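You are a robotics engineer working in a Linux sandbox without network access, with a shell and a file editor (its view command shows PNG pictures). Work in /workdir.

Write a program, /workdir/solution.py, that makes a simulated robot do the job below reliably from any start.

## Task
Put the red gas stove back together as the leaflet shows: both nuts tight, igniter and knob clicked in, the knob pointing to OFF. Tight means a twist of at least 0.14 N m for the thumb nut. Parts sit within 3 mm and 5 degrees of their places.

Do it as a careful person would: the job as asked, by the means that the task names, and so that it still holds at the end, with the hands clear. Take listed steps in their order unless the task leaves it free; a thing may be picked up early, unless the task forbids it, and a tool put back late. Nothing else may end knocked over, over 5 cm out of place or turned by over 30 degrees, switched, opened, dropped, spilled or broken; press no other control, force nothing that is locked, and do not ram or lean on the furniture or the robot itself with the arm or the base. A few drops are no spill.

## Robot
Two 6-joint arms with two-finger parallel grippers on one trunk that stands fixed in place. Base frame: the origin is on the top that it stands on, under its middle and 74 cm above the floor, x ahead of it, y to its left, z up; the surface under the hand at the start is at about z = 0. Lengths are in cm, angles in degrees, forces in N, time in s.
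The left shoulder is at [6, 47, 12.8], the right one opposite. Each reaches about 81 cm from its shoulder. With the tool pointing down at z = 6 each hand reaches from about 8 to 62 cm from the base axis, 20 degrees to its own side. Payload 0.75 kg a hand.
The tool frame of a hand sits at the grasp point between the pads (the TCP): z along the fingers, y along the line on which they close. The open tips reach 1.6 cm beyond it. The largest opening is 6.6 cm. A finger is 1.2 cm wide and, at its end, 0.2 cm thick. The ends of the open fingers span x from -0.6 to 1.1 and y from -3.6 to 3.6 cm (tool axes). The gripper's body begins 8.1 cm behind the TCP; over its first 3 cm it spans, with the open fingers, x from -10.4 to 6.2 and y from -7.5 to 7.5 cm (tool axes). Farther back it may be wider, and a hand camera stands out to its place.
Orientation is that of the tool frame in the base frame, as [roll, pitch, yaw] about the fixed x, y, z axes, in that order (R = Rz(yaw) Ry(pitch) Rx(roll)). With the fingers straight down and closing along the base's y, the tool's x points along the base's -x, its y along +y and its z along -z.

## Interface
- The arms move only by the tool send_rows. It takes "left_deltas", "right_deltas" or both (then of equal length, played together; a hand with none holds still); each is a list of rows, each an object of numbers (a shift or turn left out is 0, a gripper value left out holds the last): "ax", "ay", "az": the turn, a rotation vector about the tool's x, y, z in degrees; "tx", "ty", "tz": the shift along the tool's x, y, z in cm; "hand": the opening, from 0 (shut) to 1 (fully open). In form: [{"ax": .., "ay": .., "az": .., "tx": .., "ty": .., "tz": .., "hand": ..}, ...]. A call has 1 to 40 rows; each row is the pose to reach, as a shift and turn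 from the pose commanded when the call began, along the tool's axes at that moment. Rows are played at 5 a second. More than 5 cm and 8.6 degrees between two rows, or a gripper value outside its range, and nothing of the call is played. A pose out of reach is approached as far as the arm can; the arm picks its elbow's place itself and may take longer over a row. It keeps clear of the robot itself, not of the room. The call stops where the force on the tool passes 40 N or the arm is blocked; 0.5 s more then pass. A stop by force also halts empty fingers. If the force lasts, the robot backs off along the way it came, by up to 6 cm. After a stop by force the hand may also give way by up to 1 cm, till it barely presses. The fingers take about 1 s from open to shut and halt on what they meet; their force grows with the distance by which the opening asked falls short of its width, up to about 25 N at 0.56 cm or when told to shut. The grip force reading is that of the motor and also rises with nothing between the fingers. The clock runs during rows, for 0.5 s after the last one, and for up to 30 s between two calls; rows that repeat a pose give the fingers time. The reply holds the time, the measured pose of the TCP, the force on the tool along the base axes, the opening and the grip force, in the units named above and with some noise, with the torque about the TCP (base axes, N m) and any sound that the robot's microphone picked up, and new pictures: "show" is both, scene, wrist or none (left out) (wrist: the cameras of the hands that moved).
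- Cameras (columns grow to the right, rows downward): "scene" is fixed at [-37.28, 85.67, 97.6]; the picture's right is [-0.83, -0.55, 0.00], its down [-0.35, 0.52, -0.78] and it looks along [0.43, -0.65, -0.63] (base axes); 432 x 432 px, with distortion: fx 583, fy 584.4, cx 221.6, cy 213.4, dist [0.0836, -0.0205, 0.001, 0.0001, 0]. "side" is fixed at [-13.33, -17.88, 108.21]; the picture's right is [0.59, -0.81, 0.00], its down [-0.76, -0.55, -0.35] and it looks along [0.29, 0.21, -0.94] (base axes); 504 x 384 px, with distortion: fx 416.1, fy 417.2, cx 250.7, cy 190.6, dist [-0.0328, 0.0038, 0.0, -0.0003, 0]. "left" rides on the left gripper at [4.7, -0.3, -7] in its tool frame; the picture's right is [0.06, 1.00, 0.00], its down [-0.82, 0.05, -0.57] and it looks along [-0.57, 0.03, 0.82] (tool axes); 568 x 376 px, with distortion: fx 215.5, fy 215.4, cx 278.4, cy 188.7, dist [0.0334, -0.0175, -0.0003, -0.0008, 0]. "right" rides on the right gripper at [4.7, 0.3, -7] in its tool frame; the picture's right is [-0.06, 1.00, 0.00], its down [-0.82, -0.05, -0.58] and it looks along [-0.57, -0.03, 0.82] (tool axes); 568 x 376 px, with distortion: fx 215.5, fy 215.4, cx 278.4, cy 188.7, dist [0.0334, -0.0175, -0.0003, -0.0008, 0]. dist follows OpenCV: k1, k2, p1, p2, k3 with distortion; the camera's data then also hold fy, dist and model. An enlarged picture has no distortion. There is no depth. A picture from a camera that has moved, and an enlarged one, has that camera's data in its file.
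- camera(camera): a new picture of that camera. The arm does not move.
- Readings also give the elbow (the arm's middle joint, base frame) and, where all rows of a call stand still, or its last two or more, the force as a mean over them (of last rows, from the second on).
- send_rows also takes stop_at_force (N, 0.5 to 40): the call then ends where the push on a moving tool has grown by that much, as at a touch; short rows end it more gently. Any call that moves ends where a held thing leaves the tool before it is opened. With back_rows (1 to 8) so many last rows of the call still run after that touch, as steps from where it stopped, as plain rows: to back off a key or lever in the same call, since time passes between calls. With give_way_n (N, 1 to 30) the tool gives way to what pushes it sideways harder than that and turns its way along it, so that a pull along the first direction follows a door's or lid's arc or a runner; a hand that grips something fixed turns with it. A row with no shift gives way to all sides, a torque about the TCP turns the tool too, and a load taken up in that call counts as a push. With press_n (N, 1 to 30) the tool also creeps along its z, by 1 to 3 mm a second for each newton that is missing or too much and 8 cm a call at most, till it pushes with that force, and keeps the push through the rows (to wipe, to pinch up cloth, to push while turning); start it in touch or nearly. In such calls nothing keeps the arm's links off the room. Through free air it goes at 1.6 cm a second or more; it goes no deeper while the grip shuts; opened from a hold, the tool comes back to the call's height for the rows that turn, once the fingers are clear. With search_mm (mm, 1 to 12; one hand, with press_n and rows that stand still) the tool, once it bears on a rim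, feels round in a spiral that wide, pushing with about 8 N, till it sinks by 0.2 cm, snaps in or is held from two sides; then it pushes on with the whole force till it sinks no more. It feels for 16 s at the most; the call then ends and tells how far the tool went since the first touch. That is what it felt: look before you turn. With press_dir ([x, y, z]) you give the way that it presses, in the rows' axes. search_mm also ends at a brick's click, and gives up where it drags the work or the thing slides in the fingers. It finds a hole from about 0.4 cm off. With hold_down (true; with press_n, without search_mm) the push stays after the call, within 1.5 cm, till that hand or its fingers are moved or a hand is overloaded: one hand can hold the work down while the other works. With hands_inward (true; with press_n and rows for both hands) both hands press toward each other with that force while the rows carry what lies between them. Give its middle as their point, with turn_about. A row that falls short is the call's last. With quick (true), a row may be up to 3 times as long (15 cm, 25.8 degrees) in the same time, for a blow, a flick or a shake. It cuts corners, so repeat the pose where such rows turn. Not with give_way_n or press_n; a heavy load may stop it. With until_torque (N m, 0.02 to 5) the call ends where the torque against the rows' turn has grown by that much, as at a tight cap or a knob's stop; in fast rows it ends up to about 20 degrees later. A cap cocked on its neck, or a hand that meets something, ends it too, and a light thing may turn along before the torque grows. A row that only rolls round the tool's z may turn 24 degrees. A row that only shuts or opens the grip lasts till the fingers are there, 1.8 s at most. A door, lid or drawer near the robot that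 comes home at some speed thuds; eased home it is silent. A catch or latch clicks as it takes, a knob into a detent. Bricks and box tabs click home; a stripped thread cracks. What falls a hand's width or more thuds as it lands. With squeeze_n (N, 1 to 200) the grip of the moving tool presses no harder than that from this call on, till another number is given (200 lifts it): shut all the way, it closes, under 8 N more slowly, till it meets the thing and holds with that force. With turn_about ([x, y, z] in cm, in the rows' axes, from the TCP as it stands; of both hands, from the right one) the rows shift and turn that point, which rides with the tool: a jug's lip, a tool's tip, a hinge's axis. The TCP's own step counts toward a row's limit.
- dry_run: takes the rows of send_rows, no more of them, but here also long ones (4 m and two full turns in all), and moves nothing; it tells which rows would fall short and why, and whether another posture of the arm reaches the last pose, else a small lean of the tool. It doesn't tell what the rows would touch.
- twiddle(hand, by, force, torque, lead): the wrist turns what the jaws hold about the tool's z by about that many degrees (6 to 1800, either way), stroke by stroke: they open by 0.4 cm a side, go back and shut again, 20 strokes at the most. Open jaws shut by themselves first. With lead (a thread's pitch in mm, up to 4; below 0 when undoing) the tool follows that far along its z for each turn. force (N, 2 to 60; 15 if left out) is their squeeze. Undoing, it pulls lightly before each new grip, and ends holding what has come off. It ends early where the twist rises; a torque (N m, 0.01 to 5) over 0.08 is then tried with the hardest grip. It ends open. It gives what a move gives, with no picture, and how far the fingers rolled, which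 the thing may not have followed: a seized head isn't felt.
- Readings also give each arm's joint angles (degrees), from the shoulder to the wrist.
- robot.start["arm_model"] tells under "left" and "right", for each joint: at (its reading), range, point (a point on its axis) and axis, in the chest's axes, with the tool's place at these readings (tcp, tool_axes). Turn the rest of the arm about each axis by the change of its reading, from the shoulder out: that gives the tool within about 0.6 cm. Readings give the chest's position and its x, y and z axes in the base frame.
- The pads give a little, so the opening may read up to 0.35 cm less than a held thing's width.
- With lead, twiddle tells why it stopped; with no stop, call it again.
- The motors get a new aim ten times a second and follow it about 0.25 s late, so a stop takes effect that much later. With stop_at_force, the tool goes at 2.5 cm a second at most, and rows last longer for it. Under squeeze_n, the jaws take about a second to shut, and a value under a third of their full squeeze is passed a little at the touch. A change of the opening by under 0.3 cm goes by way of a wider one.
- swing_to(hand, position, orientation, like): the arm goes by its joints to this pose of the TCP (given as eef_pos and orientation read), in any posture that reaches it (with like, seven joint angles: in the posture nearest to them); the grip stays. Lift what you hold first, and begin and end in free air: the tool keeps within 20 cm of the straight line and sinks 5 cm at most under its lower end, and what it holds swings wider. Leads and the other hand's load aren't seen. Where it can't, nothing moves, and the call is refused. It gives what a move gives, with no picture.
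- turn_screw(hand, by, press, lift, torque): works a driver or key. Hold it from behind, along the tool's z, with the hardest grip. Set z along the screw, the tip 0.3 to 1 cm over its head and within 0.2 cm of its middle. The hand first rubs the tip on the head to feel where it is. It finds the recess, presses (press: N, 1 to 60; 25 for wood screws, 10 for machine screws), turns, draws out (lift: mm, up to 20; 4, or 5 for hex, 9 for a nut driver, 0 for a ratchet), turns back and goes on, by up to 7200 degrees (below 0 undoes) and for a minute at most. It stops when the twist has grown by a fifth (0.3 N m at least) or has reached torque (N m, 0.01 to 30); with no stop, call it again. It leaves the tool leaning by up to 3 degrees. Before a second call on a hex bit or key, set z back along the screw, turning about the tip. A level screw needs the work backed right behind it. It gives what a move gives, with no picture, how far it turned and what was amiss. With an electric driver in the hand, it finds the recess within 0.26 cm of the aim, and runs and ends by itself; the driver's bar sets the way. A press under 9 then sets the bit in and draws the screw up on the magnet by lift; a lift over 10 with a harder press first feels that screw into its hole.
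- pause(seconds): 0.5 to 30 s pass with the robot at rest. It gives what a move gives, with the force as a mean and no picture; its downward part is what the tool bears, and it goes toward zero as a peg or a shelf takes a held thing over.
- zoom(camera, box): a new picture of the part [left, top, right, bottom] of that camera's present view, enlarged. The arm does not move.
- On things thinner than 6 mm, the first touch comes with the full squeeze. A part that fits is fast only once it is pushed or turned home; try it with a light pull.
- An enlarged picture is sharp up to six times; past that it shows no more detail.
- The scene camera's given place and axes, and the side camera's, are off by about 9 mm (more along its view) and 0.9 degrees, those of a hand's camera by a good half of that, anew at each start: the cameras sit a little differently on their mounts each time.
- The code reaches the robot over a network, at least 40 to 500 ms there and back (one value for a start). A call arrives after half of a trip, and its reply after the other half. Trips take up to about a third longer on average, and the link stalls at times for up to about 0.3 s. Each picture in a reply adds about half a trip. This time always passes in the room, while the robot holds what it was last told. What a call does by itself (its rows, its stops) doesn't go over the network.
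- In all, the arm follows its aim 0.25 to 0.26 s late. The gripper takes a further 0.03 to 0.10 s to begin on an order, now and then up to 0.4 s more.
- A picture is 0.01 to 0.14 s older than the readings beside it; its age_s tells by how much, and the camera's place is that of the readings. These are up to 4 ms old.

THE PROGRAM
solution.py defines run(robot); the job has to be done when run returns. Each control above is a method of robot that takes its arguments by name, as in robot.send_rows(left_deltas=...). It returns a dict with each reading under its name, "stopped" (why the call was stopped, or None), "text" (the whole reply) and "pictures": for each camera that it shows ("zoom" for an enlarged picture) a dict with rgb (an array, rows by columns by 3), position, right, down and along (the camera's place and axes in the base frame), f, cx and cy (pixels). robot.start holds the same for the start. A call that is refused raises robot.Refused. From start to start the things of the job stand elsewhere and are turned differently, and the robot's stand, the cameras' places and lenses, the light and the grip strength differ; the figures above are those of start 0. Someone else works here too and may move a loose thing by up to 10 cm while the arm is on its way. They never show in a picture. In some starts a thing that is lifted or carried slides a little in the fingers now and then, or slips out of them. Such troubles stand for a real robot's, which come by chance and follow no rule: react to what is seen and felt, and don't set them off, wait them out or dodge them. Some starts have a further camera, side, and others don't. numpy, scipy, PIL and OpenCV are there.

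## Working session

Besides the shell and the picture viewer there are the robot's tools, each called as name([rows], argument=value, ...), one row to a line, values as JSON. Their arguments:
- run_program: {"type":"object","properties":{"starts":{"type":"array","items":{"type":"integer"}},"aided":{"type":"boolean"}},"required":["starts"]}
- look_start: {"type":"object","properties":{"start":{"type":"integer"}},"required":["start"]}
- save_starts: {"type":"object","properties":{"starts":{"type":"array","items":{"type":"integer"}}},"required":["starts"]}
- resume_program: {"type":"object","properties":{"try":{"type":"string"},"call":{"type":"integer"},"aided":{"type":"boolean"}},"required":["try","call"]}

Start 0 reads:
time_s: 0.0
left_eef_pos: [29.04, 1.07, 24.42]
left_orientation: [179.3, -0.3, 179.9]
left_ft_force: [0.0, -0.5, -0.7]
left_wrist_torque: [-0.01, -0.01, -0.02]
left_width: 6.59
left_grasp_force: 0.0
left_joint angles: [63.4, 45.7, 0.0, 14.5, 0.0, 120.6, 63.2]
left_elbow: [17.57, 24.23, 29.56]
right_eef_pos: [33.08, -25.63, 28.63]
right_orientation: [-179.6, -0.4, -179.8]
right_ft_force: [0.2, -0.2, 0.0]
right_wrist_torque: [-0.05, 0.0, 0.01]
right_width: 6.61
right_grasp_force: 0.0
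right_joint angles: [38.3, -1.4, 0.0, 80.5, 0.0, 101.5, 38.1]
right_elbow: [10.03, -44.0, 42.65]
chest position: [-0.01, 0.0, 12.81]
chest axes: [[1.0, 0.0, 0.0], [0.0, 1.0, 0.0], [0.0, 0.0, 1.0]]
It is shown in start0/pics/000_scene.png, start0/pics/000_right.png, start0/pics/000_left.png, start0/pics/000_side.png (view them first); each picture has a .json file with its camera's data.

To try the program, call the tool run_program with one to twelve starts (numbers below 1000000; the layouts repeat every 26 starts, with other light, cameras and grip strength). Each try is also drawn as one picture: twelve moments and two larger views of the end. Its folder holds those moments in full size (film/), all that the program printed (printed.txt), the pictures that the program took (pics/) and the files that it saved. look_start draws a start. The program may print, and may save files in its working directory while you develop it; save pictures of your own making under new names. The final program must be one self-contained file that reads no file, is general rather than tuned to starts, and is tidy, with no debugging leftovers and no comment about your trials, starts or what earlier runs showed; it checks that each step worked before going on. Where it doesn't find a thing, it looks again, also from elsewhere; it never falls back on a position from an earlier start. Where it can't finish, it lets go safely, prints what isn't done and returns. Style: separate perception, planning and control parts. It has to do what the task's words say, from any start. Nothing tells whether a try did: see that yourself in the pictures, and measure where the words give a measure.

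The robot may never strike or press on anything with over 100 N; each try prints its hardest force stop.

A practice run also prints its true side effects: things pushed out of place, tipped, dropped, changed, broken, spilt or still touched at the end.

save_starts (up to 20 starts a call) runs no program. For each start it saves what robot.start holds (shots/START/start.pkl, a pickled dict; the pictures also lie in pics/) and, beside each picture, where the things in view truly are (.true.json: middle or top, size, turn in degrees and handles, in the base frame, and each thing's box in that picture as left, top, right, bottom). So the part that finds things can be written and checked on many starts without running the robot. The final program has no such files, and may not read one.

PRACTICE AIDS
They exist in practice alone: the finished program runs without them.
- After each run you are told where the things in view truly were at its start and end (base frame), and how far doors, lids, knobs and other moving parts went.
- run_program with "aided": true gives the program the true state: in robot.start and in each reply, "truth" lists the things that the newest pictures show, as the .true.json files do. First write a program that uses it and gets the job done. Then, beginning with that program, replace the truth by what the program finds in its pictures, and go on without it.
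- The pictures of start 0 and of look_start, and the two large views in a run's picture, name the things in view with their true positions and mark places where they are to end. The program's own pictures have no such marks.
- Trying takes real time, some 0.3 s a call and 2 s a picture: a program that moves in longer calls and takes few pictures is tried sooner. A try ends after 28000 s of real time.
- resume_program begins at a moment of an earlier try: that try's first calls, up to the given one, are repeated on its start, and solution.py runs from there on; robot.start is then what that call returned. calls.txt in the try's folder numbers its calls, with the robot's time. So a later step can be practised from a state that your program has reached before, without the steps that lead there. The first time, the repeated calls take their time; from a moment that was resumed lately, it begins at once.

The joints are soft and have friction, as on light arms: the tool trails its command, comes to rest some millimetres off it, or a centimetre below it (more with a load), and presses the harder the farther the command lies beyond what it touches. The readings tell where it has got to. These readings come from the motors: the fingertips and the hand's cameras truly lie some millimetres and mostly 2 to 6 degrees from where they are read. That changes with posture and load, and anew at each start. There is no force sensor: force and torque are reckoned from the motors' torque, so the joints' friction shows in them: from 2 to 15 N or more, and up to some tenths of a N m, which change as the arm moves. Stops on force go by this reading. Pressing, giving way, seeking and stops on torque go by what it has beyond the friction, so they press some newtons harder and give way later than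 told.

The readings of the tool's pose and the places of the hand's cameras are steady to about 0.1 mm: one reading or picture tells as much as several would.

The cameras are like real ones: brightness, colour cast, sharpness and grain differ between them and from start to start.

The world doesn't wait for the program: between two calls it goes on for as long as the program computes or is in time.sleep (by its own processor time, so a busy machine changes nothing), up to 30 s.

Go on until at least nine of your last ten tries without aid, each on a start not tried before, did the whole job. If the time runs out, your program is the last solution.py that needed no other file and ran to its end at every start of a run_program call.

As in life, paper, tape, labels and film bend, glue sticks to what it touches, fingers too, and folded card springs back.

```bash
cd /workdir; ls -laR . | head -50; cat start0/pics/*.json; nproc; free -g; python3 -c "import numpy, scipy, cv2, PIL; print(numpy.__version__, scipy.__version__, cv2.__version__, PIL.__version__)"; pip list 2>/dev/null
```

```text
.:
total 16
drwxr-xr-x  4 agent agent 4096 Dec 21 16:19 .
drwxr-xr-x 22 root  root  4096 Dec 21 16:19 ..
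drwxr-xr-x  2 agent agent 4096 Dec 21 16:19 pics
drwxr-xr-x  3 agent agent 4096 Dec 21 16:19 start0

./pics:
total 8
drwxr-xr-x 2 agent agent 4096 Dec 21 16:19 .
drwxr-xr-x 4 agent agent 4096 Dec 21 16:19 ..

./start0:
total 12
drwxr-xr-x 3 agent agent 4096 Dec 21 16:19 .
drwxr-xr-x 4 agent agent 4096 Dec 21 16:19 ..
drwxr-xr-x 2 agent agent 4096 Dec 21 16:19 pics

./start0/pics:
total 1128
drwxr-xr-x 2 agent agent   4096 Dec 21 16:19 .
drwxr-xr-x 3 agent agent   4096 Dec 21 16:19 ..
-rw-r--r-- 1 agent agent    271 Jan  1  1970 000_left.json
-rw-r--r-- 1 agent agent 295697 Jan  1  1970 000_left.png
-rw-r--r-- 1 agent agent    275 Jan  1  1970 000_right.json
-rw-r--r-- 1 agent agent 259132 Jan  1  1970 000_right.png
-rw-r--r-- 1 agent agent    273 Jan  1  1970 000_scene.json
-rw-r--r-- 1 agent agent 279346 Jan  1  1970 000_scene.png
-rw-r--r-- 1 agent agent    273 Jan  1  1970 000_side.json
-rw-r--r-- 1 agent agent 283532 Jan  1  1970 000_side.png
{"position": [24.33, 0.67, 31.45], "right": [-0.0586, 0.9982, 0.0126], "down": [0.819, 0.0409, 0.5722], "along": [0.5707, 0.0438, -0.82], "f": 215.5, "cx": 278.4, "cy": 188.7, "fy": 215.4, "dist": [0.0334, -0.0175, -0.0003, -0.0008, 0], "model": "radial", "age_s": 0.049}{"position": [28.47, -25.32, 35.49], "right": [0.0567, 0.9983, -0.0075], "down": [0.82, -0.0423, 0.5708], "along": [0.5696, -0.0385, -0.821], "f": 215.5, "cx": 278.4, "cy": 188.7, "fy": 215.4, "dist": [0.0334, -0.0175, -0.0003, -0.0008, 0], "model": "radial", "age_s": 0.019}{"position": [-37.28, 85.67, 97.6], "right": [-0.8327, -0.5537, 0.0], "down": [-0.3474, 0.5225, -0.7787], "along": [0.4311, -0.6484, -0.6274], "f": 583.0, "cx": 221.6, "cy": 213.4, "fy": 584.4, "dist": [0.0836, -0.0205, 0.001, 0.0001, 0], "model": "radial", "age_s": 0.016}{"position": [-13.33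, -17.88, 108.21], "right": [0.5859, -0.8104, 0.0], "down": [-0.7582, -0.5482, -0.353], "along": [0.2861, 0.2068, -0.9356], "f": 416.1, "cx": 250.7, "cy": 190.6, "fy": 417.2, "dist": [-0.0328, 0.0038, 0.0, -0.0003, 0], "model": "radial", "age_s": 0.051}2
               total        used        free      shared  buff/cache   available
Mem:               3           0           3           0           0           3
Swap:              0           0           0
2.3.5 1.16.1 4.12.0 12.3.0
```

View /workdir/start0/pics/000_scene.png

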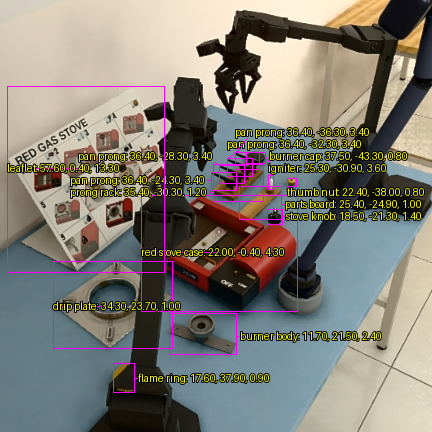

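View /workdir/start0/pics/000_side.png

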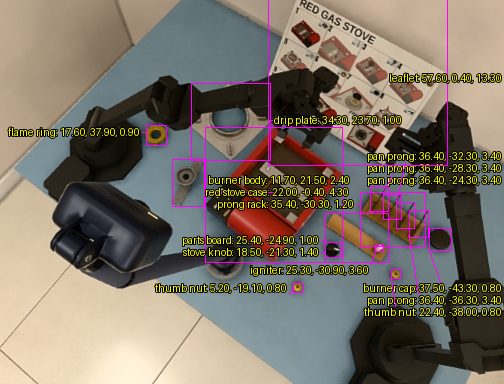

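View /workdir/start0/pics/000_left.png

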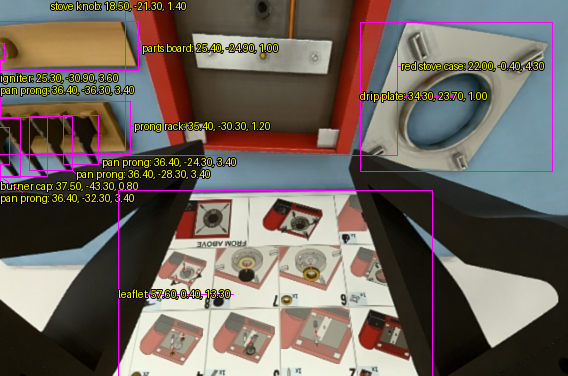

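View /workdir/start0/pics/000_right.png

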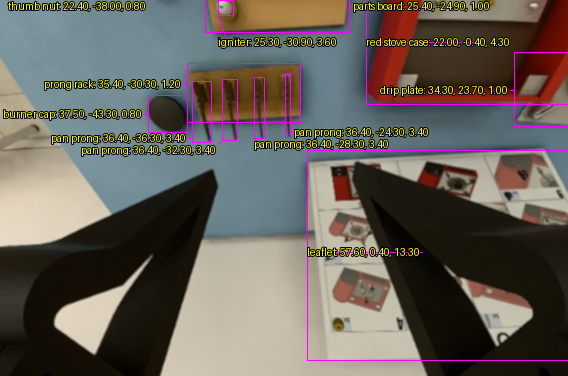

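save_starts(starts=[0,1,2,3,4,5,6,7,8,9,10,11,12])

```text
shots/0: start.pkl, pics/000_scene.true.json, pics/000_right.true.json, pics/000_left.true.json, pics/000_side.true.json
shots/1: start.pkl, pics/000_scene.true.json, pics/000_right.true.json, pics/000_left.true.json, pics/000_side.true.json
shots/2: start.pkl, pics/000_scene.true.json, pics/000_right.true.json, pics/000_left.true.json, pics/000_side.true.json
shots/3: start.pkl, pics/000_scene.true.json, pics/000_right.true.json, pics/000_left.true.json, pics/000_side.true.json
shots/4: start.pkl, pics/000_scene.true.json, pics/000_right.true.json, pics/000_left.true.json, pics/000_side.true.json
shots/5: start.pkl, pics/000_scene.true.json, pics/000_right.true.json, pics/000_left.true.json, pics/000_side.true.json
shots/6: start.pkl, pics/000_scene.true.json, pics/000_right.true.json, pics/000_left.true.json, pics/000_side.true.json
shots/7: start.pkl, pics/000_scene.true.json, pics/000_right.true.json, pics/000_left.true.json, pics/000_side.true.json
shots/8: start.pkl, pics/000_scene.true.json, pics/000_right.true.json, pics/000_left.true.json, pics/000_side.true.json
shots/9: start.pkl, pics/000_scene.true.json, pics/000_right.true.json, pics/000_left.true.json, pics/000_side.true.json
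shots/10: start.pkl, pics/000_scene.true.json, pics/000_right.true.json, pics/000_left.true.json, pics/000_side.true.json
shots/11: start.pkl, pics/000_scene.true.json, pics/000_right.true.json, pics/000_left.true.json, pics/000_side.true.json
shots/12: start.pkl, pics/000_scene.true.json, pics/000_right.true.json, pics/000_left.true.json, pics/000_side.true.json
```

save_starts(starts=[13,14,15,16,17,18,19,20,21,22,23,24,25])

```text
shots/13: start.pkl, pics/000_scene.true.json, pics/000_right.true.json, pics/000_left.true.json, pics/000_side.true.json
shots/14: start.pkl, pics/000_scene.true.json, pics/000_right.true.json, pics/000_left.true.json, pics/000_side.true.json
shots/15: start.pkl, pics/000_scene.true.json, pics/000_right.true.json, pics/000_left.true.json, pics/000_side.true.json
shots/16: start.pkl, pics/000_scene.true.json, pics/000_right.true.json, pics/000_left.true.json, pics/000_side.true.json
shots/17: start.pkl, pics/000_scene.true.json, pics/000_right.true.json, pics/000_left.true.json, pics/000_side.true.json
shots/18: start.pkl, pics/000_scene.true.json, pics/000_right.true.json, pics/000_left.true.json, pics/000_side.true.json
shots/19: start.pkl, pics/000_scene.true.json, pics/000_right.true.json, pics/000_left.true.json, pics/000_side.true.json
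shots/20: start.pkl, pics/000_scene.true.json, pics/000_right.true.json, pics/000_left.true.json, pics/000_side.true.json
shots/21: start.pkl, pics/000_scene.true.json, pics/000_right.true.json, pics/000_left.true.json, pics/000_side.true.json
shots/22: start.pkl, pics/000_scene.true.json, pics/000_right.true.json, pics/000_left.true.json, pics/000_side.true.json
shots/23: start.pkl, pics/000_scene.true.json, pics/000_right.true.json, pics/000_left.true.json, pics/000_side.true.json
shots/24: start.pkl, pics/000_scene.true.json, pics/000_right.true.json, pics/000_left.true.json, pics/000_side.true.json
shots/25: start.pkl, pics/000_scene.true.json, pics/000_right.true.json, pics/000_left.true.json, pics/000_side.true.json
```

```bash
cd /workdir; ls shots/0 shots/0/pics; cat shots/0/pics/000_side.true.json; echo; python3 -c "
import pickle
s=pickle.load(open('shots/0/start.pkl','rb'))
for k,v in s.items():
    if k=='pictures':
        for c,p in v.items(): print(c,{a:(b if a!='rgb' else b.shape) for a,b in p.items()})
    else: print(k,':',v)
"
```

```text
shots/0:
pics
start.pkl

shots/0/pics:
000_left.json
000_left.png
000_left.true.json
000_right.json
000_right.png
000_right.true.json
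000_scene.json
000_scene.png
000_scene.true.json
000_side.json
000_side.png
000_side.true.json
{"time_s": 0.0, "things": [{"name": "red stove case", "centre": [22.0, -0.4, 4.3], "size": [29.6, 22.6, 8.5], "yaw": 176.0, "tilt": 0, "foot_top_z": [0.0, 8.5], "box": [205, 127, 342, 262]}, {"name": "burner body", "centre": [11.7, 21.5, 2.4], "size": [5.6, 14.4, 4.8], "yaw": 101.0, "tilt": 0, "foot_top_z": [0.0, 4.8], "box": [172, 159, 204, 206]}, {"name": "drip plate", "centre": [34.3, 23.7, 1.0], "size": [18.5, 18.5, 2.0], "yaw": 83.0, "tilt": 0, "foot_top_z": [0.0, 2.0], "box": [191, 83, 270, 160]}, {"name": "flame ring", "centre": [17.6, 37.9, 0.9], "size": [5.8, 5.8, 1.7], "yaw": -160.0, "tilt": 0, "foot_top_z": [0.0, 1.7], "box": [146, 125, 166, 145]}, {"name": "burner cap", "centre": [37.5, -43.3, 0.8], "size": [5.6, 5.6, 1.6], "yaw": 95.0, "tilt": 0, "foot_top_z": [0.0, 1.6], "box": [429, 228, 451, 250]}, {"name": "pan prong", "centre": [36.4, -24.3, 3.4], "size": [8.0, 0.3, 4.3], "yaw": -180.0, "tilt": 0, "foot_top_z": [1.2, 5.5], "box": [370, 186, 388, 211]}, {"name": "pan prong", "centre": [36.4, -28.3, 3.4], "size": [8.0, 0.3, 4.3], "yaw": -180.0, "tilt": 0, "foot_top_z": [1.2, 5.5], "box": [383, 194, 401, 219]}, {"name": "pan prong", "centre": [36.4, -32.3, 3.4], "size": [8.0, 0.3, 4.3], "yaw": -180.0, "tilt": 0, "foot_top_z": [1.2, 5.5], "box": [396, 202, 414, 228]}, {"name": "pan prong", "centre": [36.4, -36.3, 3.4], "size": [8.0, 0.3, 4.3], "yaw": -180.0, "tilt": 0, "foot_top_z": [1.2, 5.5], "box": [409, 210, 428, 237]}, {"name": "igniter", "centre": [25.3, -30.9, 3.6], "size": [1.2, 1.2, 5.5], "yaw": -91.0, "tilt": 0, "foot_top_z": [0.8, 6.3], "box": [375, 244, 383, 251]}, {"name": "stove knob", "centre": [18.5, -21.3, 1.4], "size": [3.6, 3.6, 2.8], "yaw": 19.0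, "tilt": 0, "foot_top_z": [0.0, 2.8], "box": [325, 242, 340, 257]}, {"name": "thumb nut", "centre": [22.4, -38.0, 0.8], "size": [2.2, 2.1, 1.6], "yaw": 147.0, "tilt": 0, "foot_top_z": [0.0, 1.6], "box": [391, 269, 400, 278]}, {"name": "thumb nut", "centre": [5.2, -19.1, 0.8], "size": [2.2, 2.1, 1.6], "yaw": -2.0, "tilt": 0, "foot_top_z": [0.0, 1.6], "box": [293, 283, 302, 292]}, {"name": "prong rack", "centre": [35.4, -30.3, 1.2], "size": [16.0, 7.0, 2.4], "yaw": -90.0, "tilt": 0, "foot_top_z": [0.0, 2.4], "box": [360, 192, 425, 246]}, {"name": "parts board", "centre": [25.4, -24.9, 1.0], "size": [17.0, 4.4, 1.9], "yaw": -91.0, "tilt": 0, "foot_top_z": [0.0, 1.9], "box": [325, 213, 388, 262]}, {"name": "leaflet", "centre": [57.6, 0.4, 13.3], "size": [42.0, 19.3, 26.5], "yaw": -90.0, "tilt": 0, "foot_top_z": [0.0, 26.5], "box": [268, -6, 447, 165]}]}
stopped : None
text : time_s: 0.0
left_eef_pos: [29.04, 1.07, 24.42]
left_orientation: [179.3, -0.3, 179.9]
left_ft_force: [0.0, -0.5, -0.7]
left_wrist_torque: [-0.01, -0.01, -0.02]
left_width: 6.59
left_grasp_force: 0.0
left_joint angles: [63.4, 45.7, 0.0, 14.5, 0.0, 120.6, 63.2]
left_elbow: [17.57, 24.23, 29.56]
right_eef_pos: [33.08, -25.63, 28.63]
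right_orientation: [-179.6, -0.4, -179.8]
right_ft_force: [0.2, -0.2, 0.0]
right_wrist_torque: [-0.05, 0.0, 0.01]
right_width: 6.61
right_grasp_force: 0.0
right_joint angles: [38.3, -1.4, 0.0, 80.5, 0.0, 101.5, 38.1]
right_elbow: [10.03, -44.0, 42.65]
chest position: [-0.01, 0.0, 12.81]
chest axes: [[1.0, 0.0, 0.0], [0.0, 1.0, 0.0], [0.0, 0.0, 1.0]]
time_s : 0.0
left_eef_pos : [29.04, 1.07, 24.42]
left_orientation : [179.3, -0.3, 179.9]
left_ft_force : [0.0, -0.5, -0.7]
left_wrist_torque : [-0.01, -0.01, -0.02]
left_width : 6.59
left_grasp_force : 0.0
left_joint angles : [63.4, 45.7, 0.0, 14.5, 0.0, 120.6, 63.2]
left_elbow : [17.57, 24.23, 29.56]
right_eef_pos : [33.08, -25.63, 28.63]
right_orientation : [-179.6, -0.4, -179.8]
right_ft_force : [0.2, -0.2, 0.0]
right_wrist_torque : [-0.05, 0.0, 0.01]
right_width : 6.61
right_grasp_force : 0.0
right_joint angles : [38.3, -1.4, 0.0, 80.5, 0.0, 101.5, 38.1]
right_elbow : [10.03, -44.0, 42.65]
chest position : [-0.01, 0.0, 12.81]
chest axes : [[1.0, 0.0, 0.0], [0.0, 1.0, 0.0], [0.0, 0.0, 1.0]]
scene {'position': array([-37.28,  85.67,  97.6 ]), 'right': array([-0.8327, -0.5537,  0.    ]), 'down': array([-0.3474,  0.5225, -0.7787]), 'along': array([ 0.4311, -0.6484, -0.6274]), 'f': 583.0, 'cx': 221.6, 'cy': 213.4, 'fy': 584.4, 'dist': array([ 0.0836, -0.0205,  0.001 ,  0.0001,  0.    ]), 'model': 'radial', 'age_s': 0.016, 'rgb': (432, 432, 3)}
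right {'position': array([ 28.47, -25.32,  35.49]), 'right': array([ 0.0567,  0.9983, -0.0075]), 'down': array([ 0.82  , -0.0423,  0.5708]), 'along': array([ 0.5696, -0.0385, -0.821 ]), 'f': 215.5, 'cx': 278.4, 'cy': 188.7, 'fy': 215.4, 'dist': array([ 0.0334, -0.0175, -0.0003, -0.0008,  0.    ]), 'model': 'radial', 'age_s': 0.019, 'rgb': (376, 568, 3)}
left {'position': array([24.33,  0.67, 31.45]), 'right': array([-0.0586,  0.9982,  0.0126]), 'down': array([0.819 , 0.0409, 0.5722]), 'along': array([ 0.5707,  0.0438, -0.82  ]), 'f': 215.5, 'cx': 278.4, 'cy': 188.7, 'fy': 215.4, 'dist': array([ 0.0334, -0.0175, -0.0003, -0.0008,  0.    ]), 'model': 'radial', 'age_s': 0.049, 'rgb': (376, 568, 3)}
side {'position': array([-13.33, -17.88, 108.21]), 'right': array([ 0.5859, -0.8104,  0.    ]), 'down': array([-0.7582, -0.5482, -0.353 ]), 'along': array([ 0.2861,  0.2068, -0.9356]), 'f': 416.1, 'cx': 250.7, 'cy': 190.6, 'fy': 417.2, 'dist': array([-0.0328,  0.0038,  0.    , -0.0003,  0.    ]), 'model': 'radial', 'age_s': 0.051, 'rgb': (384, 504, 3)}
arm_model : {'left': {'at': [63.37, 45.72, 0.0, 14.47, 0.0, 120.61, 63.24], 'range': [[-175.0, 175.0], [-104.0, 70.0], [0.0, 0.0], [2.0, 178.0], [-175.0, 175.0], [-105.0, 126.0], [-175.0, 175.0]], 'point': [[6.0, 47.0, -4.8], [6.0, 47.0, 0.0], [6.0, 47.0, 0.0], [17.49, 24.08, 16.69], [25.27, 8.57, 26.63], [29.16, 0.81, 31.6], [29.09, 0.95, 21.13]], 'axis': [[0.0, 0.0, -1.0], [0.8939, 0.4482, 0.0], [0.0, 0.0, 0.0], [0.8939, 0.4482, 0.0], [-0.3889, 0.7757, -0.4971], [0.8939, 0.4482, 0.0], [0.0063, -0.0126, 0.9999]], 'slides': [False, False, False, False, False, False, False], 'tcp': [29.04, 1.07, 11.63], 'tool_axes': [[-1.0, 0.0015, 0.0055], [0.0016, 0.9999, 0.0125], [-0.0055, 0.0126, -0.9999]]}, 'right': {'at': [38.3, -1.39, 0.0, 80.48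, -0.03, 101.49, 38.09], 'range': [[-175.0, 175.0], [-104.0, 70.0], [0.0, 0.0], [2.0, 178.0], [-175.0, 175.0], [-105.0, 126.0], [-175.0, 175.0]], 'point': [[6.0, -47.0, -4.8], [6.0, -47.0, 0.0], [6.0, -47.0, 0.0], [10.1, -43.76, 30.14], [25.51, -31.59, 33.93], [33.22, -25.51, 35.82], [33.14, -25.58, 25.34]], 'axis': [[0.0, 0.0, 1.0], [-0.6197, 0.7848, 0.0], [0.0, 0.0, 0.0], [-0.6197, 0.7848, 0.0], [0.7706, 0.6085, 0.1893], [-0.6196, 0.7849, -0.0006], [-0.0076, -0.0067, -0.9999]], 'slides': [False, False, False, False, False, False, False], 'tcp': [33.07, -25.64, 15.84], 'tool_axes': [[-1.0, -0.0026, 0.0068], [-0.0027, 1.0, -0.0067], [-0.0068, -0.0067, -1.0]]}}
```

```bash
cd /workdir; mkdir -p dev view; cat > dev/truth.py <<'E'
import json,glob,pickle
for s in range(26):
    T={}
    for c in ['side','scene','left','right']:
        try: d=json.load(open(f'shots/{s}/pics/000_{c}.true.json'))
        except: continue
        for t in d['things']:
            T[(t['name'],tuple(t['centre']))]=t
    st=pickle.load(open(f'shots/{s}/start.pkl','rb'))
    print('---',s,list(st['pictures']),st['left_eef_pos'],st['right_eef_pos'],st['arm_model']['left']['point'][1],st['chest position'])
    print('; '.join(f"{t['name']} {t['centre'][:2]} {t['yaw']:.0f}"+(f" tilt{t['tilt']}" if t['tilt'] else '') for t in sorted(T.values(),key=lambda t:t['name'])))
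E
python3 dev/truth.py
```

```text
--- 0 ['scene', 'right', 'left', 'side'] [29.04, 1.07, 24.42] [33.08, -25.63, 28.63] [6.0, 47.0, 0.0] [-0.01, 0.0, 12.81]
burner body [11.7, 21.5] 101; burner cap [37.5, -43.3] 95; drip plate [34.3, 23.7] 83; flame ring [17.6, 37.9] -160; igniter [25.3, -30.9] -91; leaflet [57.6, 0.4] -90; pan prong [36.4, -24.3] -180; pan prong [36.4, -28.3] -180; pan prong [36.4, -32.3] -180; pan prong [36.4, -36.3] -180; parts board [25.4, -24.9] -91; prong rack [35.4, -30.3] -90; red stove case [22.0, -0.4] 176; stove knob [18.5, -21.3] 19; thumb nut [22.4, -38.0] 147; thumb nut [5.2, -19.1] -2
--- 1 ['scene', 'right', 'left', 'side'] [39.67, 46.95, 26.34] [32.53, -38.34, 26.87] [6.0, 47.0, 0.0] [0.01, -0.0, 12.79]
burner body [9.3, 9.2] -3; burner cap [23.3, -46.8] -157; drip plate [36.4, 22.9] 106; flame ring [10.4, 25.4] 143; igniter [32.0, -48.1] -92; leaflet [62.9, -10.0] -90; pan prong [43.2, -32.2] 174; pan prong [42.8, -36.2] 174; pan prong [42.3, -40.1] 174; pan prong [41.9, -44.1] 174; parts board [32.3, -42.1] -92; prong rack [41.6, -38.0] -96; red stove case [28.8, -10.8] 85; stove knob [19.4, -56.5] -155; thumb nut [49.4, -21.2] 175; thumb nut [51.8, -36.9] -47
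--- 2 ['scene', 'right', 'left', 'side'] [35.02, 5.58, 24.33] [33.46, -29.3, 24.68] [6.0, 47.0, 0.0] [-0.01, -0.0, 12.79]
burner body [10.4, 27.4] -77; burner cap [15.2, -5.6] 80; drip plate [40.5, 36.2] -5; flame ring [20.1, 46.1] 134; igniter [27.2, -34.9] -96; leaflet [62.9, 0.0] -90; pan prong [42.0, -28.7] -163; pan prong [43.2, -32.5] -163; pan prong [44.4, -36.4] -163; pan prong [45.6, -40.2] -163; parts board [27.8, -28.9] -96; prong rack [42.9, -34.8] -73; red stove case [36.8, -1.6] -78; stove knob [12.6, -34.0] 49; thumb nut [11.2, -22.0] 152; thumb nut [17.0, -17.2] -149
--- 3 ['scene', 'right', 'left', 'side'] [28.78, 3.75, 26.7] [35.52, -31.79, 28.57] [6.0, 47.0, 0.0] [0.01, -0.01, 12.82]
burner body [3.6, 15.1] 172; burner cap [15.0, -20.9] 176; drip plate [36.6, 34.6] -148; flame ring [7.1, 30.1] 61; igniter [30.4, -38.4] -70; leaflet [60.5, -3.9] -89; pan prong [43.9, -29.7] 164; pan prong [42.8, -33.6] 164; pan prong [41.8, -37.4] 164; pan prong [40.7, -41.3] 164; parts board [28.3, -32.8] -70; prong rack [41.3, -35.2] -106; red stove case [35.2, 2.0] 81; stove knob [17.6, -36.0] -82; thumb nut [25.4, -20.7] -166; thumb nut [34.9, -19.8] -92
--- 4 ['scene', 'right', 'left', 'side'] [35.53, 22.12, 24.52] [33.52, -11.5, 24.43] [6.0, 47.0, 0.0] [0.0, -0.01, 12.81]
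burner body [21.4, 35.1] -70; burner cap [17.8, -14.5] -92; drip plate [43.0, 39.9] 160; flame ring [24.8, 55.0] -73; igniter [27.3, -24.7] -103; leaflet [61.9, 4.3] -90; pan prong [43.6, -16.5] 179; pan prong [43.6, -20.5] 179; pan prong [43.6, -24.5] 179; pan prong [43.5, -28.5] 179; parts board [28.6, -18.8] -103; prong rack [42.6, -22.5] -91; red stove case [36.7, 8.6] -86; stove knob [15.6, -27.6] 158; thumb nut [30.6, -30.2] -154; thumb nut [20.8, 0.1] -165
--- 5 ['scene', 'right', 'left', 'side'] [32.36, 14.49, 24.45] [32.96, -13.02, 24.5] [6.0, 47.0, 0.0] [-0.01, -0.02, 12.82]
burner body [-7.5, 18.4] 170; burner cap [13.1, -27.8] 6; drip plate [38.9, 44.2] -93; flame ring [4.4, 32.6] -63; igniter [20.5, -24.1] -90; leaflet [52.9, 10.0] -90; pan prong [41.8, -15.3] 170; pan prong [41.1, -19.2] 170; pan prong [40.4, -23.2] 170; pan prong [39.6, -27.1] 170; parts board [20.6, -18.1] -90; prong rack [39.7, -21.0] -100; red stove case [22.6, 13.0] -91; stove knob [20.3, -34.5] -136; thumb nut [31.0, -7.2] -17; thumb nut [14.8, -8.1] -165
--- 6 ['scene', 'right', 'left', 'side'] [30.02, 46.98, 32.57] [31.84, -39.08, 33.43] [6.0, 47.0, 0.0] [0.01, -0.01, 12.8]
burner body [25.7, 23.9] 166; burner cap [14.8, 0.2] -101; drip plate [45.9, 31.4] 16; flame ring [15.7, 10.3] 70; igniter [24.3, -41.5] -110; pan prong [42.0, -25.3] -173; pan prong [42.5, -29.2] -173; pan prong [43.0, -33.2] -173; pan prong [43.4, -37.2] -173; parts board [26.4, -35.9] -110; prong rack [41.7, -31.3] -83; red stove case [37.6, -3.0] 99; stove knob [28.7, -49.6] 120; thumb nut [14.0, -20.5] -127; thumb nut [19.5, -18.3] 109
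--- 7 ['scene', 'right', 'left', 'side'] [28.94, 2.18, 24.37] [34.55, -23.58, 24.69] [6.0, 47.0, 0.0] [-0.0, 0.0, 12.8]
burner body [11.2, 8.9] 174; burner cap [-0.1, -15.4] 175; drip plate [31.1, 26.5] -83; flame ring [35.9, 46.6] -171; igniter [26.4, -35.5] -120; leaflet [57.1, 5.7] -90; pan prong [43.9, -23.8] 173; pan prong [43.4, -27.8] 173; pan prong [42.9, -31.8] 173; pan prong [42.5, -35.7] 173; parts board [29.3, -30.3] -120; prong rack [42.2, -29.7] -97; red stove case [30.0, -2.8] 91; stove knob [38.9, -45.1] -82; thumb nut [10.3, -14.9] -50; thumb nut [18.9, -36.7] -119
--- 8 ['scene', 'right', 'left', 'side'] [39.69, 46.96, 30.5] [37.17, -38.72, 31.01] [6.0, 47.0, 0.0] [-0.01, -0.0, 12.78]
burner body [15.5, 29.5] 28; burner cap [10.6, -10.0] 152; drip plate [38.9, 30.2] -6; flame ring [14.8, 3.3] -76; igniter [30.8, -32.4] -106; pan prong [44.1, -19.5] 177; pan prong [43.9, -23.5] 177; pan prong [43.8, -27.5] 177; pan prong [43.6, -31.5] 177; parts board [32.5, -26.7] -106; prong rack [42.9, -25.5] -93; red stove case [33.0, 0.2] -90; stove knob [13.9, -20.9] -149; thumb nut [48.1, -6.2] 138; thumb nut [19.9, -43.4] -5
--- 9 ['scene', 'right', 'left', 'side'] [27.46, 9.41, 28.38] [27.59, -8.93, 28.09] [6.0, 47.0, 0.0] [0.01, 0.0, 12.81]
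burner body [0.5, 19.6] 65; burner cap [9.0, -22.5] -166; drip plate [40.6, 43.0] 61; flame ring [20.5, 42.6] -101; igniter [24.6, -26.6] -94; leaflet [57.9, 5.0] -90; pan prong [38.1, -14.1] -166; pan prong [39.1, -17.9] -166; pan prong [40.0, -21.8] -166; pan prong [41.0, -25.7] -166; parts board [24.9, -20.6] -94; prong rack [38.6, -20.1] -76; red stove case [27.6, 7.8] 18; stove knob [29.5, -43.3] 118; thumb nut [37.9, -35.9] -108; thumb nut [15.4, -14.7] -69
--- 10 ['scene', 'right', 'left', 'side'] [39.61, 46.97, 24.15] [33.23, -25.5, 24.67] [6.0, 47.0, 0.0] [-0.01, 0.02, 12.81]
burner body [17.7, 61.6] -174; burner cap [9.6, -12.3] -160; drip plate [24.9, 34.5] -23; flame ring [4.5, 27.2] -32; igniter [17.8, -28.4] -96; leaflet [50.9, 7.4] -86; pan prong [31.9, -7.5] -177; pan prong [32.1, -11.5] -177; pan prong [32.4, -15.4] -177; pan prong [32.6, -19.4] -177; parts board [18.4, -22.4] -96; prong rack [31.3, -13.5] -87; red stove case [21.9, 8.4] -179; stove knob [32.9, -26.4] 129; thumb nut [16.6, -8.2] 52; thumb nut [20.7, -37.8] 134
--- 11 ['scene', 'right', 'left', 'side'] [39.62, 47.04, 24.24] [30.99, -38.56, 24.77] [6.0, 47.0, 0.0] [-0.02, 0.0, 12.81]
burner body [16.4, 14.4] -137; burner cap [33.6, -25.5] -67; drip plate [42.6, 27.4] -2; flame ring [12.1, 31.1] 80; igniter [20.9, -35.7] -98; leaflet [60.4, -10.7] -94; pan prong [43.6, -30.8] -172; pan prong [44.1, -34.7] -172; pan prong [44.6, -38.7] -172; pan prong [45.2, -42.7] -172; parts board [21.8, -29.8] -98; prong rack [43.4, -36.9] -82; red stove case [27.2, -7.2] 3; stove knob [30.8, -41.3] 178; thumb nut [26.5, -28.1] -93 tilt90; thumb nut [36.1, -50.8] 110
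--- 12 ['scene', 'right', 'left', 'side'] [29.03, 1.45, 24.31] [39.19, -35.94, 27.34] [6.0, 47.0, 0.0] [0.02, 0.0, 12.8]
burner body [18.9, 14.4] 4; burner cap [12.5, -5.9] -12; drip plate [41.7, 26.5] -89; flame ring [24.4, 40.5] -171; igniter [30.2, -45.0] -90; leaflet [62.9, -5.0] -90; pan prong [46.0, -27.0] -173; pan prong [46.5, -31.0] -173; pan prong [47.0, -35.0] -173; pan prong [47.4, -38.9] -173; parts board [30.3, -39.0] -90; prong rack [45.7, -33.1] -83; red stove case [38.9, -7.3] -95; stove knob [22.2, -19.6] -143; thumb nut [12.7, -22.5] 127; thumb nut [29.6, -31.2] -149
--- 13 ['scene', 'right', 'left', 'side'] [35.13, 4.54, 24.28] [32.41, -26.47, 26.89] [6.0, 47.0, 0.0] [-0.0, 0.01, 12.81]
burner body [4.1, 20.3] -176; burner cap [3.4, -23.1] -131; drip plate [41.9, 34.5] 54; flame ring [23.3, 39.1] -28; igniter [33.1, -40.7] -95; leaflet [60.9, -3.8] -89; pan prong [43.5, -20.5] 178; pan prong [43.3, -24.5] 178; pan prong [43.2, -28.5] 178; pan prong [43.0, -32.5] 178; parts board [33.6, -34.7] -95; prong rack [42.2, -26.5] -92; red stove case [32.2, 5.1] -89; stove knob [23.9, -29.2] -85; thumb nut [19.3, -14.4] -118; thumb nut [14.5, -22.5] 1
--- 14 ['scene', 'right', 'left', 'side'] [30.03, 46.99, 32.59] [29.72, -29.5, 33.31] [6.0, 47.0, 0.0] [-0.01, 0.0, 12.8]
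burner body [14.3, 13.9] 113; burner cap [13.9, -24.1] -161; drip plate [33.5, 23.7] -94; flame ring [8.6, 30.2] 11; igniter [30.2, -41.7] -78; leaflet [56.3, -2.9] -89; pan prong [44.7, -32.3] 161; pan prong [43.4, -36.0] 161; pan prong [42.1, -39.8] 161; pan prong [40.8, -43.6] 161; parts board [29.0, -35.9] -78; prong rack [41.8, -37.6] -109; red stove case [29.8, -5.4] 1; stove knob [25.0, -55.3] -9; thumb nut [41.1, -19.9] -83; thumb nut [30.9, -21.9] 7
--- 15 ['scene', 'right', 'left', 'side'] [33.29, 12.33, 24.56] [31.64, -15.95, 24.63] [6.0, 47.0, 0.0] [-0.02, 0.0, 12.8]
burner body [2.3, 14.3] -112; burner cap [22.7, -24.3] 30; drip plate [44.9, 33.4] 85; flame ring [14.6, 35.3] -157; igniter [31.3, -36.1] -95; leaflet [62.9, 0.0] -90; pan prong [41.6, -23.6] -176; pan prong [41.9, -27.6] -176; pan prong [42.2, -31.5] -176; pan prong [42.5, -35.5] -176; parts board [31.8, -30.1] -95; prong rack [41.0, -29.6] -86; red stove case [35.7, 0.0] 80; stove knob [10.3, -19.3] -10; thumb nut [5.3, -29.3] 106; thumb nut [17.5, -6.5] -76
--- 16 ['scene', 'right', 'left', 'side'] [33.02, 12.87, 24.5] [33.28, -12.16, 24.42] [6.0, 47.0, 0.0] [-0.01, -0.02, 12.81]
burner body [18.9, 36.0] 179; burner cap [9.5, -4.7] 156; drip plate [41.7, 38.9] -90; flame ring [43.0, 56.3] -110; igniter [20.1, -23.5] -110; leaflet [62.9, 10.0] -90; pan prong [43.2, -16.8] -177; pan prong [43.3, -20.8] -177; pan prong [43.5, -24.8] -177; pan prong [43.7, -28.8] -177; parts board [22.2, -17.9] -110; prong rack [42.4, -22.8] -87; red stove case [34.9, 11.2] -86; stove knob [12.1, 4.8] -96; thumb nut [48.8, -7.8] -80; thumb nut [60.6, -16.5] 80
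--- 17 ['scene', 'right', 'left', 'side'] [33.44, 11.78, 24.39] [30.85, -17.45, 24.53] [6.0, 47.0, 0.0] [0.0, 0.01, 12.79]
burner body [14.2, 20.7] -139; burner cap [6.2, -11.9] 62; drip plate [35.6, 32.6] -93; flame ring [19.3, 39.1] -11; igniter [32.1, -33.8] -77; leaflet [62.9, 0.0] -90; pan prong [42.7, -23.5] 180; pan prong [42.7, -27.5] 180; pan prong [42.7, -31.5] 180; pan prong [42.7, -35.5] 180; parts board [30.7, -27.9] -77; prong rack [41.7, -29.5] -90; red stove case [37.1, -0.1] -103; stove knob [15.3, -10.2] 89; thumb nut [10.7, -19.1] -65; thumb nut [18.9, 5.4] -111
--- 18 ['scene', 'right', 'left', 'side'] [39.71, 46.95, 28.59] [32.06, -36.12, 29.0] [6.0, 47.0, 0.0] [0.01, -0.0, 12.8]
burner body [15.8, 33.3] -80; burner cap [7.8, -15.3] -21; drip plate [36.7, 25.3] -93; flame ring [19.2, 21.6] 19; igniter [26.5, -37.7] -87; pan prong [41.3, -28.2] -167; pan prong [42.1, -32.1] -167; pan prong [43.0, -36.0] -167; pan prong [43.9, -39.9] -167; parts board [26.2, -31.7] -87; prong rack [41.6, -34.2] -77; red stove case [29.9, -1.2] -91; stove knob [20.4, -45.1] -58; thumb nut [50.7, -29.2] 67; thumb nut [27.4, -46.1] -126
--- 19 ['scene', 'right', 'left', 'side'] [34.37, 8.6, 24.51] [27.61, -22.2, 32.63] [6.0, 47.0, 0.0] [0.0, 0.01, 12.8]
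burner body [10.0, 26.2] -131; burner cap [6.6, -16.5] 95; drip plate [39.2, 32.2] -73; flame ring [19.4, 39.3] -49; igniter [24.2, -33.1] -72; leaflet [60.1, -7.2] -89; pan prong [44.0, -27.7] 174; pan prong [43.5, -31.7] 174; pan prong [43.1, -35.7] 174; pan prong [42.7, -39.6] 174; parts board [22.4, -27.4] -72; prong rack [42.3, -33.6] -96; red stove case [25.6, 5.4] 0; stove knob [36.8, -14.0] 74; thumb nut [21.3, -9.2] 47; thumb nut [30.9, -21.4] 92
--- 20 ['scene', 'right', 'left', 'side'] [39.63, 47.08, 20.46] [29.04, -30.13, 33.02] [6.0, 47.0, 0.0] [0.01, -0.02, 12.82]
burner body [14.1, 6.6] 161; burner cap [21.9, -28.5] -15; drip plate [39.1, 27.7] -75; flame ring [3.2, 13.6] -115; igniter [32.0, -46.0] -90; leaflet [60.3, -12.4] -88; pan prong [41.8, -29.6] -173; pan prong [42.2, -33.6] -173; pan prong [42.7, -37.5] -173; pan prong [43.2, -41.5] -173; parts board [32.0, -40.0] -90; prong rack [41.5, -35.7] -83; red stove case [35.3, -7.4] -97; stove knob [40.7, -54.2] -60; thumb nut [16.5, -36.0] 145; thumb nut [58.9, -40.8] -172
--- 21 ['scene', 'right', 'left', 'side'] [35.11, 5.14, 24.26] [26.8, -23.13, 33.21] [6.0, 47.0, 0.0] [0.01, 0.0, 12.78]
burner body [15.1, 16.3] 175; burner cap [31.7, -39.8] 114; drip plate [34.4, 37.4] -74; flame ring [11.3, 34.5] -115; igniter [24.6, -29.2] -87; leaflet [57.9, 5.0] -90; pan prong [36.4, -15.3] -171; pan prong [37.0, -19.2] -171; pan prong [37.7, -23.2] -171; pan prong [38.3, -27.1] -171; parts board [24.3, -23.2] -87; prong rack [36.4, -21.4] -81; red stove case [32.4, 4.0] -88; stove knob [8.0, -28.1] 2; thumb nut [47.0, -19.8] -51; thumb nut [47.3, -38.5] -127
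--- 22 ['scene', 'right', 'left', 'side'] [30.05, 46.97, 32.61] [31.44, -40.06, 33.19] [6.0, 47.0, 0.0] [0.0, -0.0, 12.81]
burner body [18.9, 15.1] -7; burner cap [12.5, -3.1] -118; drip plate [35.6, 28.6] -82; flame ring [18.6, 33.6] 14; igniter [33.0, -44.4] -91; pan prong [45.9, -32.4] -169; pan prong [46.7, -36.4] -169; pan prong [47.4, -40.3] -169; pan prong [48.2, -44.2] -169; parts board [33.0, -38.4] -91; prong rack [46.1, -38.5] -79; red stove case [38.2, -6.4] -83; stove knob [19.8, -14.8] 21; thumb nut [20.1, -30.9] 100; thumb nut [23.3, -40.5] 55
--- 23 ['scene', 'right', 'left', 'side'] [34.25, 9.2, 24.33] [32.35, -14.54, 28.7] [6.0, 47.0, 0.0] [0.01, -0.02, 12.82]
burner body [30.0, 53.7] -157; burner cap [15.9, -0.7] 161; drip plate [48.8, 42.7] 74; flame ring [28.5, 34.4] -91; igniter [27.1, -20.8] -102; leaflet [61.4, 7.6] -86; pan prong [44.6, -8.8] 177; pan prong [44.4, -12.8] 177; pan prong [44.2, -16.8] 177; pan prong [44.0, -20.8] 177; parts board [28.4, -14.9] -102; prong rack [43.3, -14.7] -93; red stove case [36.6, 11.8] -91; stove knob [14.2, -11.0] -27; thumb nut [47.1, -33.2] 52; thumb nut [24.0, -29.5] 133
--- 24 ['scene', 'right', 'left', 'side'] [30.6, 17.96, 28.64] [34.17, -9.18, 24.42] [6.0, 47.0, 0.0] [-0.01, 0.01, 12.81]
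burner body [8.0, 30.4] -138; burner cap [24.7, -26.5] 90; drip plate [38.1, 42.6] -97; flame ring [19.5, 56.5] -163; igniter [32.8, -28.1] -94; leaflet [60.9, 13.0] -91; pan prong [49.5, -15.9] 178; pan prong [49.4, -19.9] 178; pan prong [49.3, -23.9] 178; pan prong [49.2, -27.9] 178; parts board [33.3, -22.1] -94; prong rack [48.3, -21.8] -92; red stove case [36.7, 6.1] -86; stove knob [19.3, -10.0] 36; thumb nut [8.7, -23.7] -32; thumb nut [20.9, 1.3] -67
--- 25 ['scene', 'right', 'left', 'side'] [31.68, 15.94, 24.6] [33.1, -12.59, 24.59] [6.0, 47.0, 0.0] [0.0, 0.01, 12.81]
burner body [14.5, 1.6] 161; burner cap [11.8, -14.4] -26; drip plate [34.6, 39.0] -73; flame ring [21.5, 60.3] -101; igniter [30.0, -26.4] -78; leaflet [62.5, 10.1] -90; pan prong [43.1, -18.6] -154; pan prong [44.9, -22.2] -154; pan prong [46.6, -25.8] -154; pan prong [48.4, -29.4] -154; parts board [28.7, -20.5] -78; prong rack [44.8, -24.4] -64; red stove case [37.6, 7.6] 98; stove knob [13.0, -31.4] -146; thumb nut [24.1, -19.4] -77 tilt90; thumb nut [20.1, -25.9] 91
```

```bash
cd /workdir; python3 -c "
import cv2,numpy as np
for c in ['scene','side']:
  ims=[cv2.imread(f'shots/{s}/pics/000_{c}.png') for s in range(12)]
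  ims=[cv2.resize(i,(504,432)) for i in ims]
  cv2.imwrite(f'view/{c}_m.png',np.vstack([np.hstack(ims[r*4:r*4+4]) for r in range(3)]))
"
```

```text
(no output)
```

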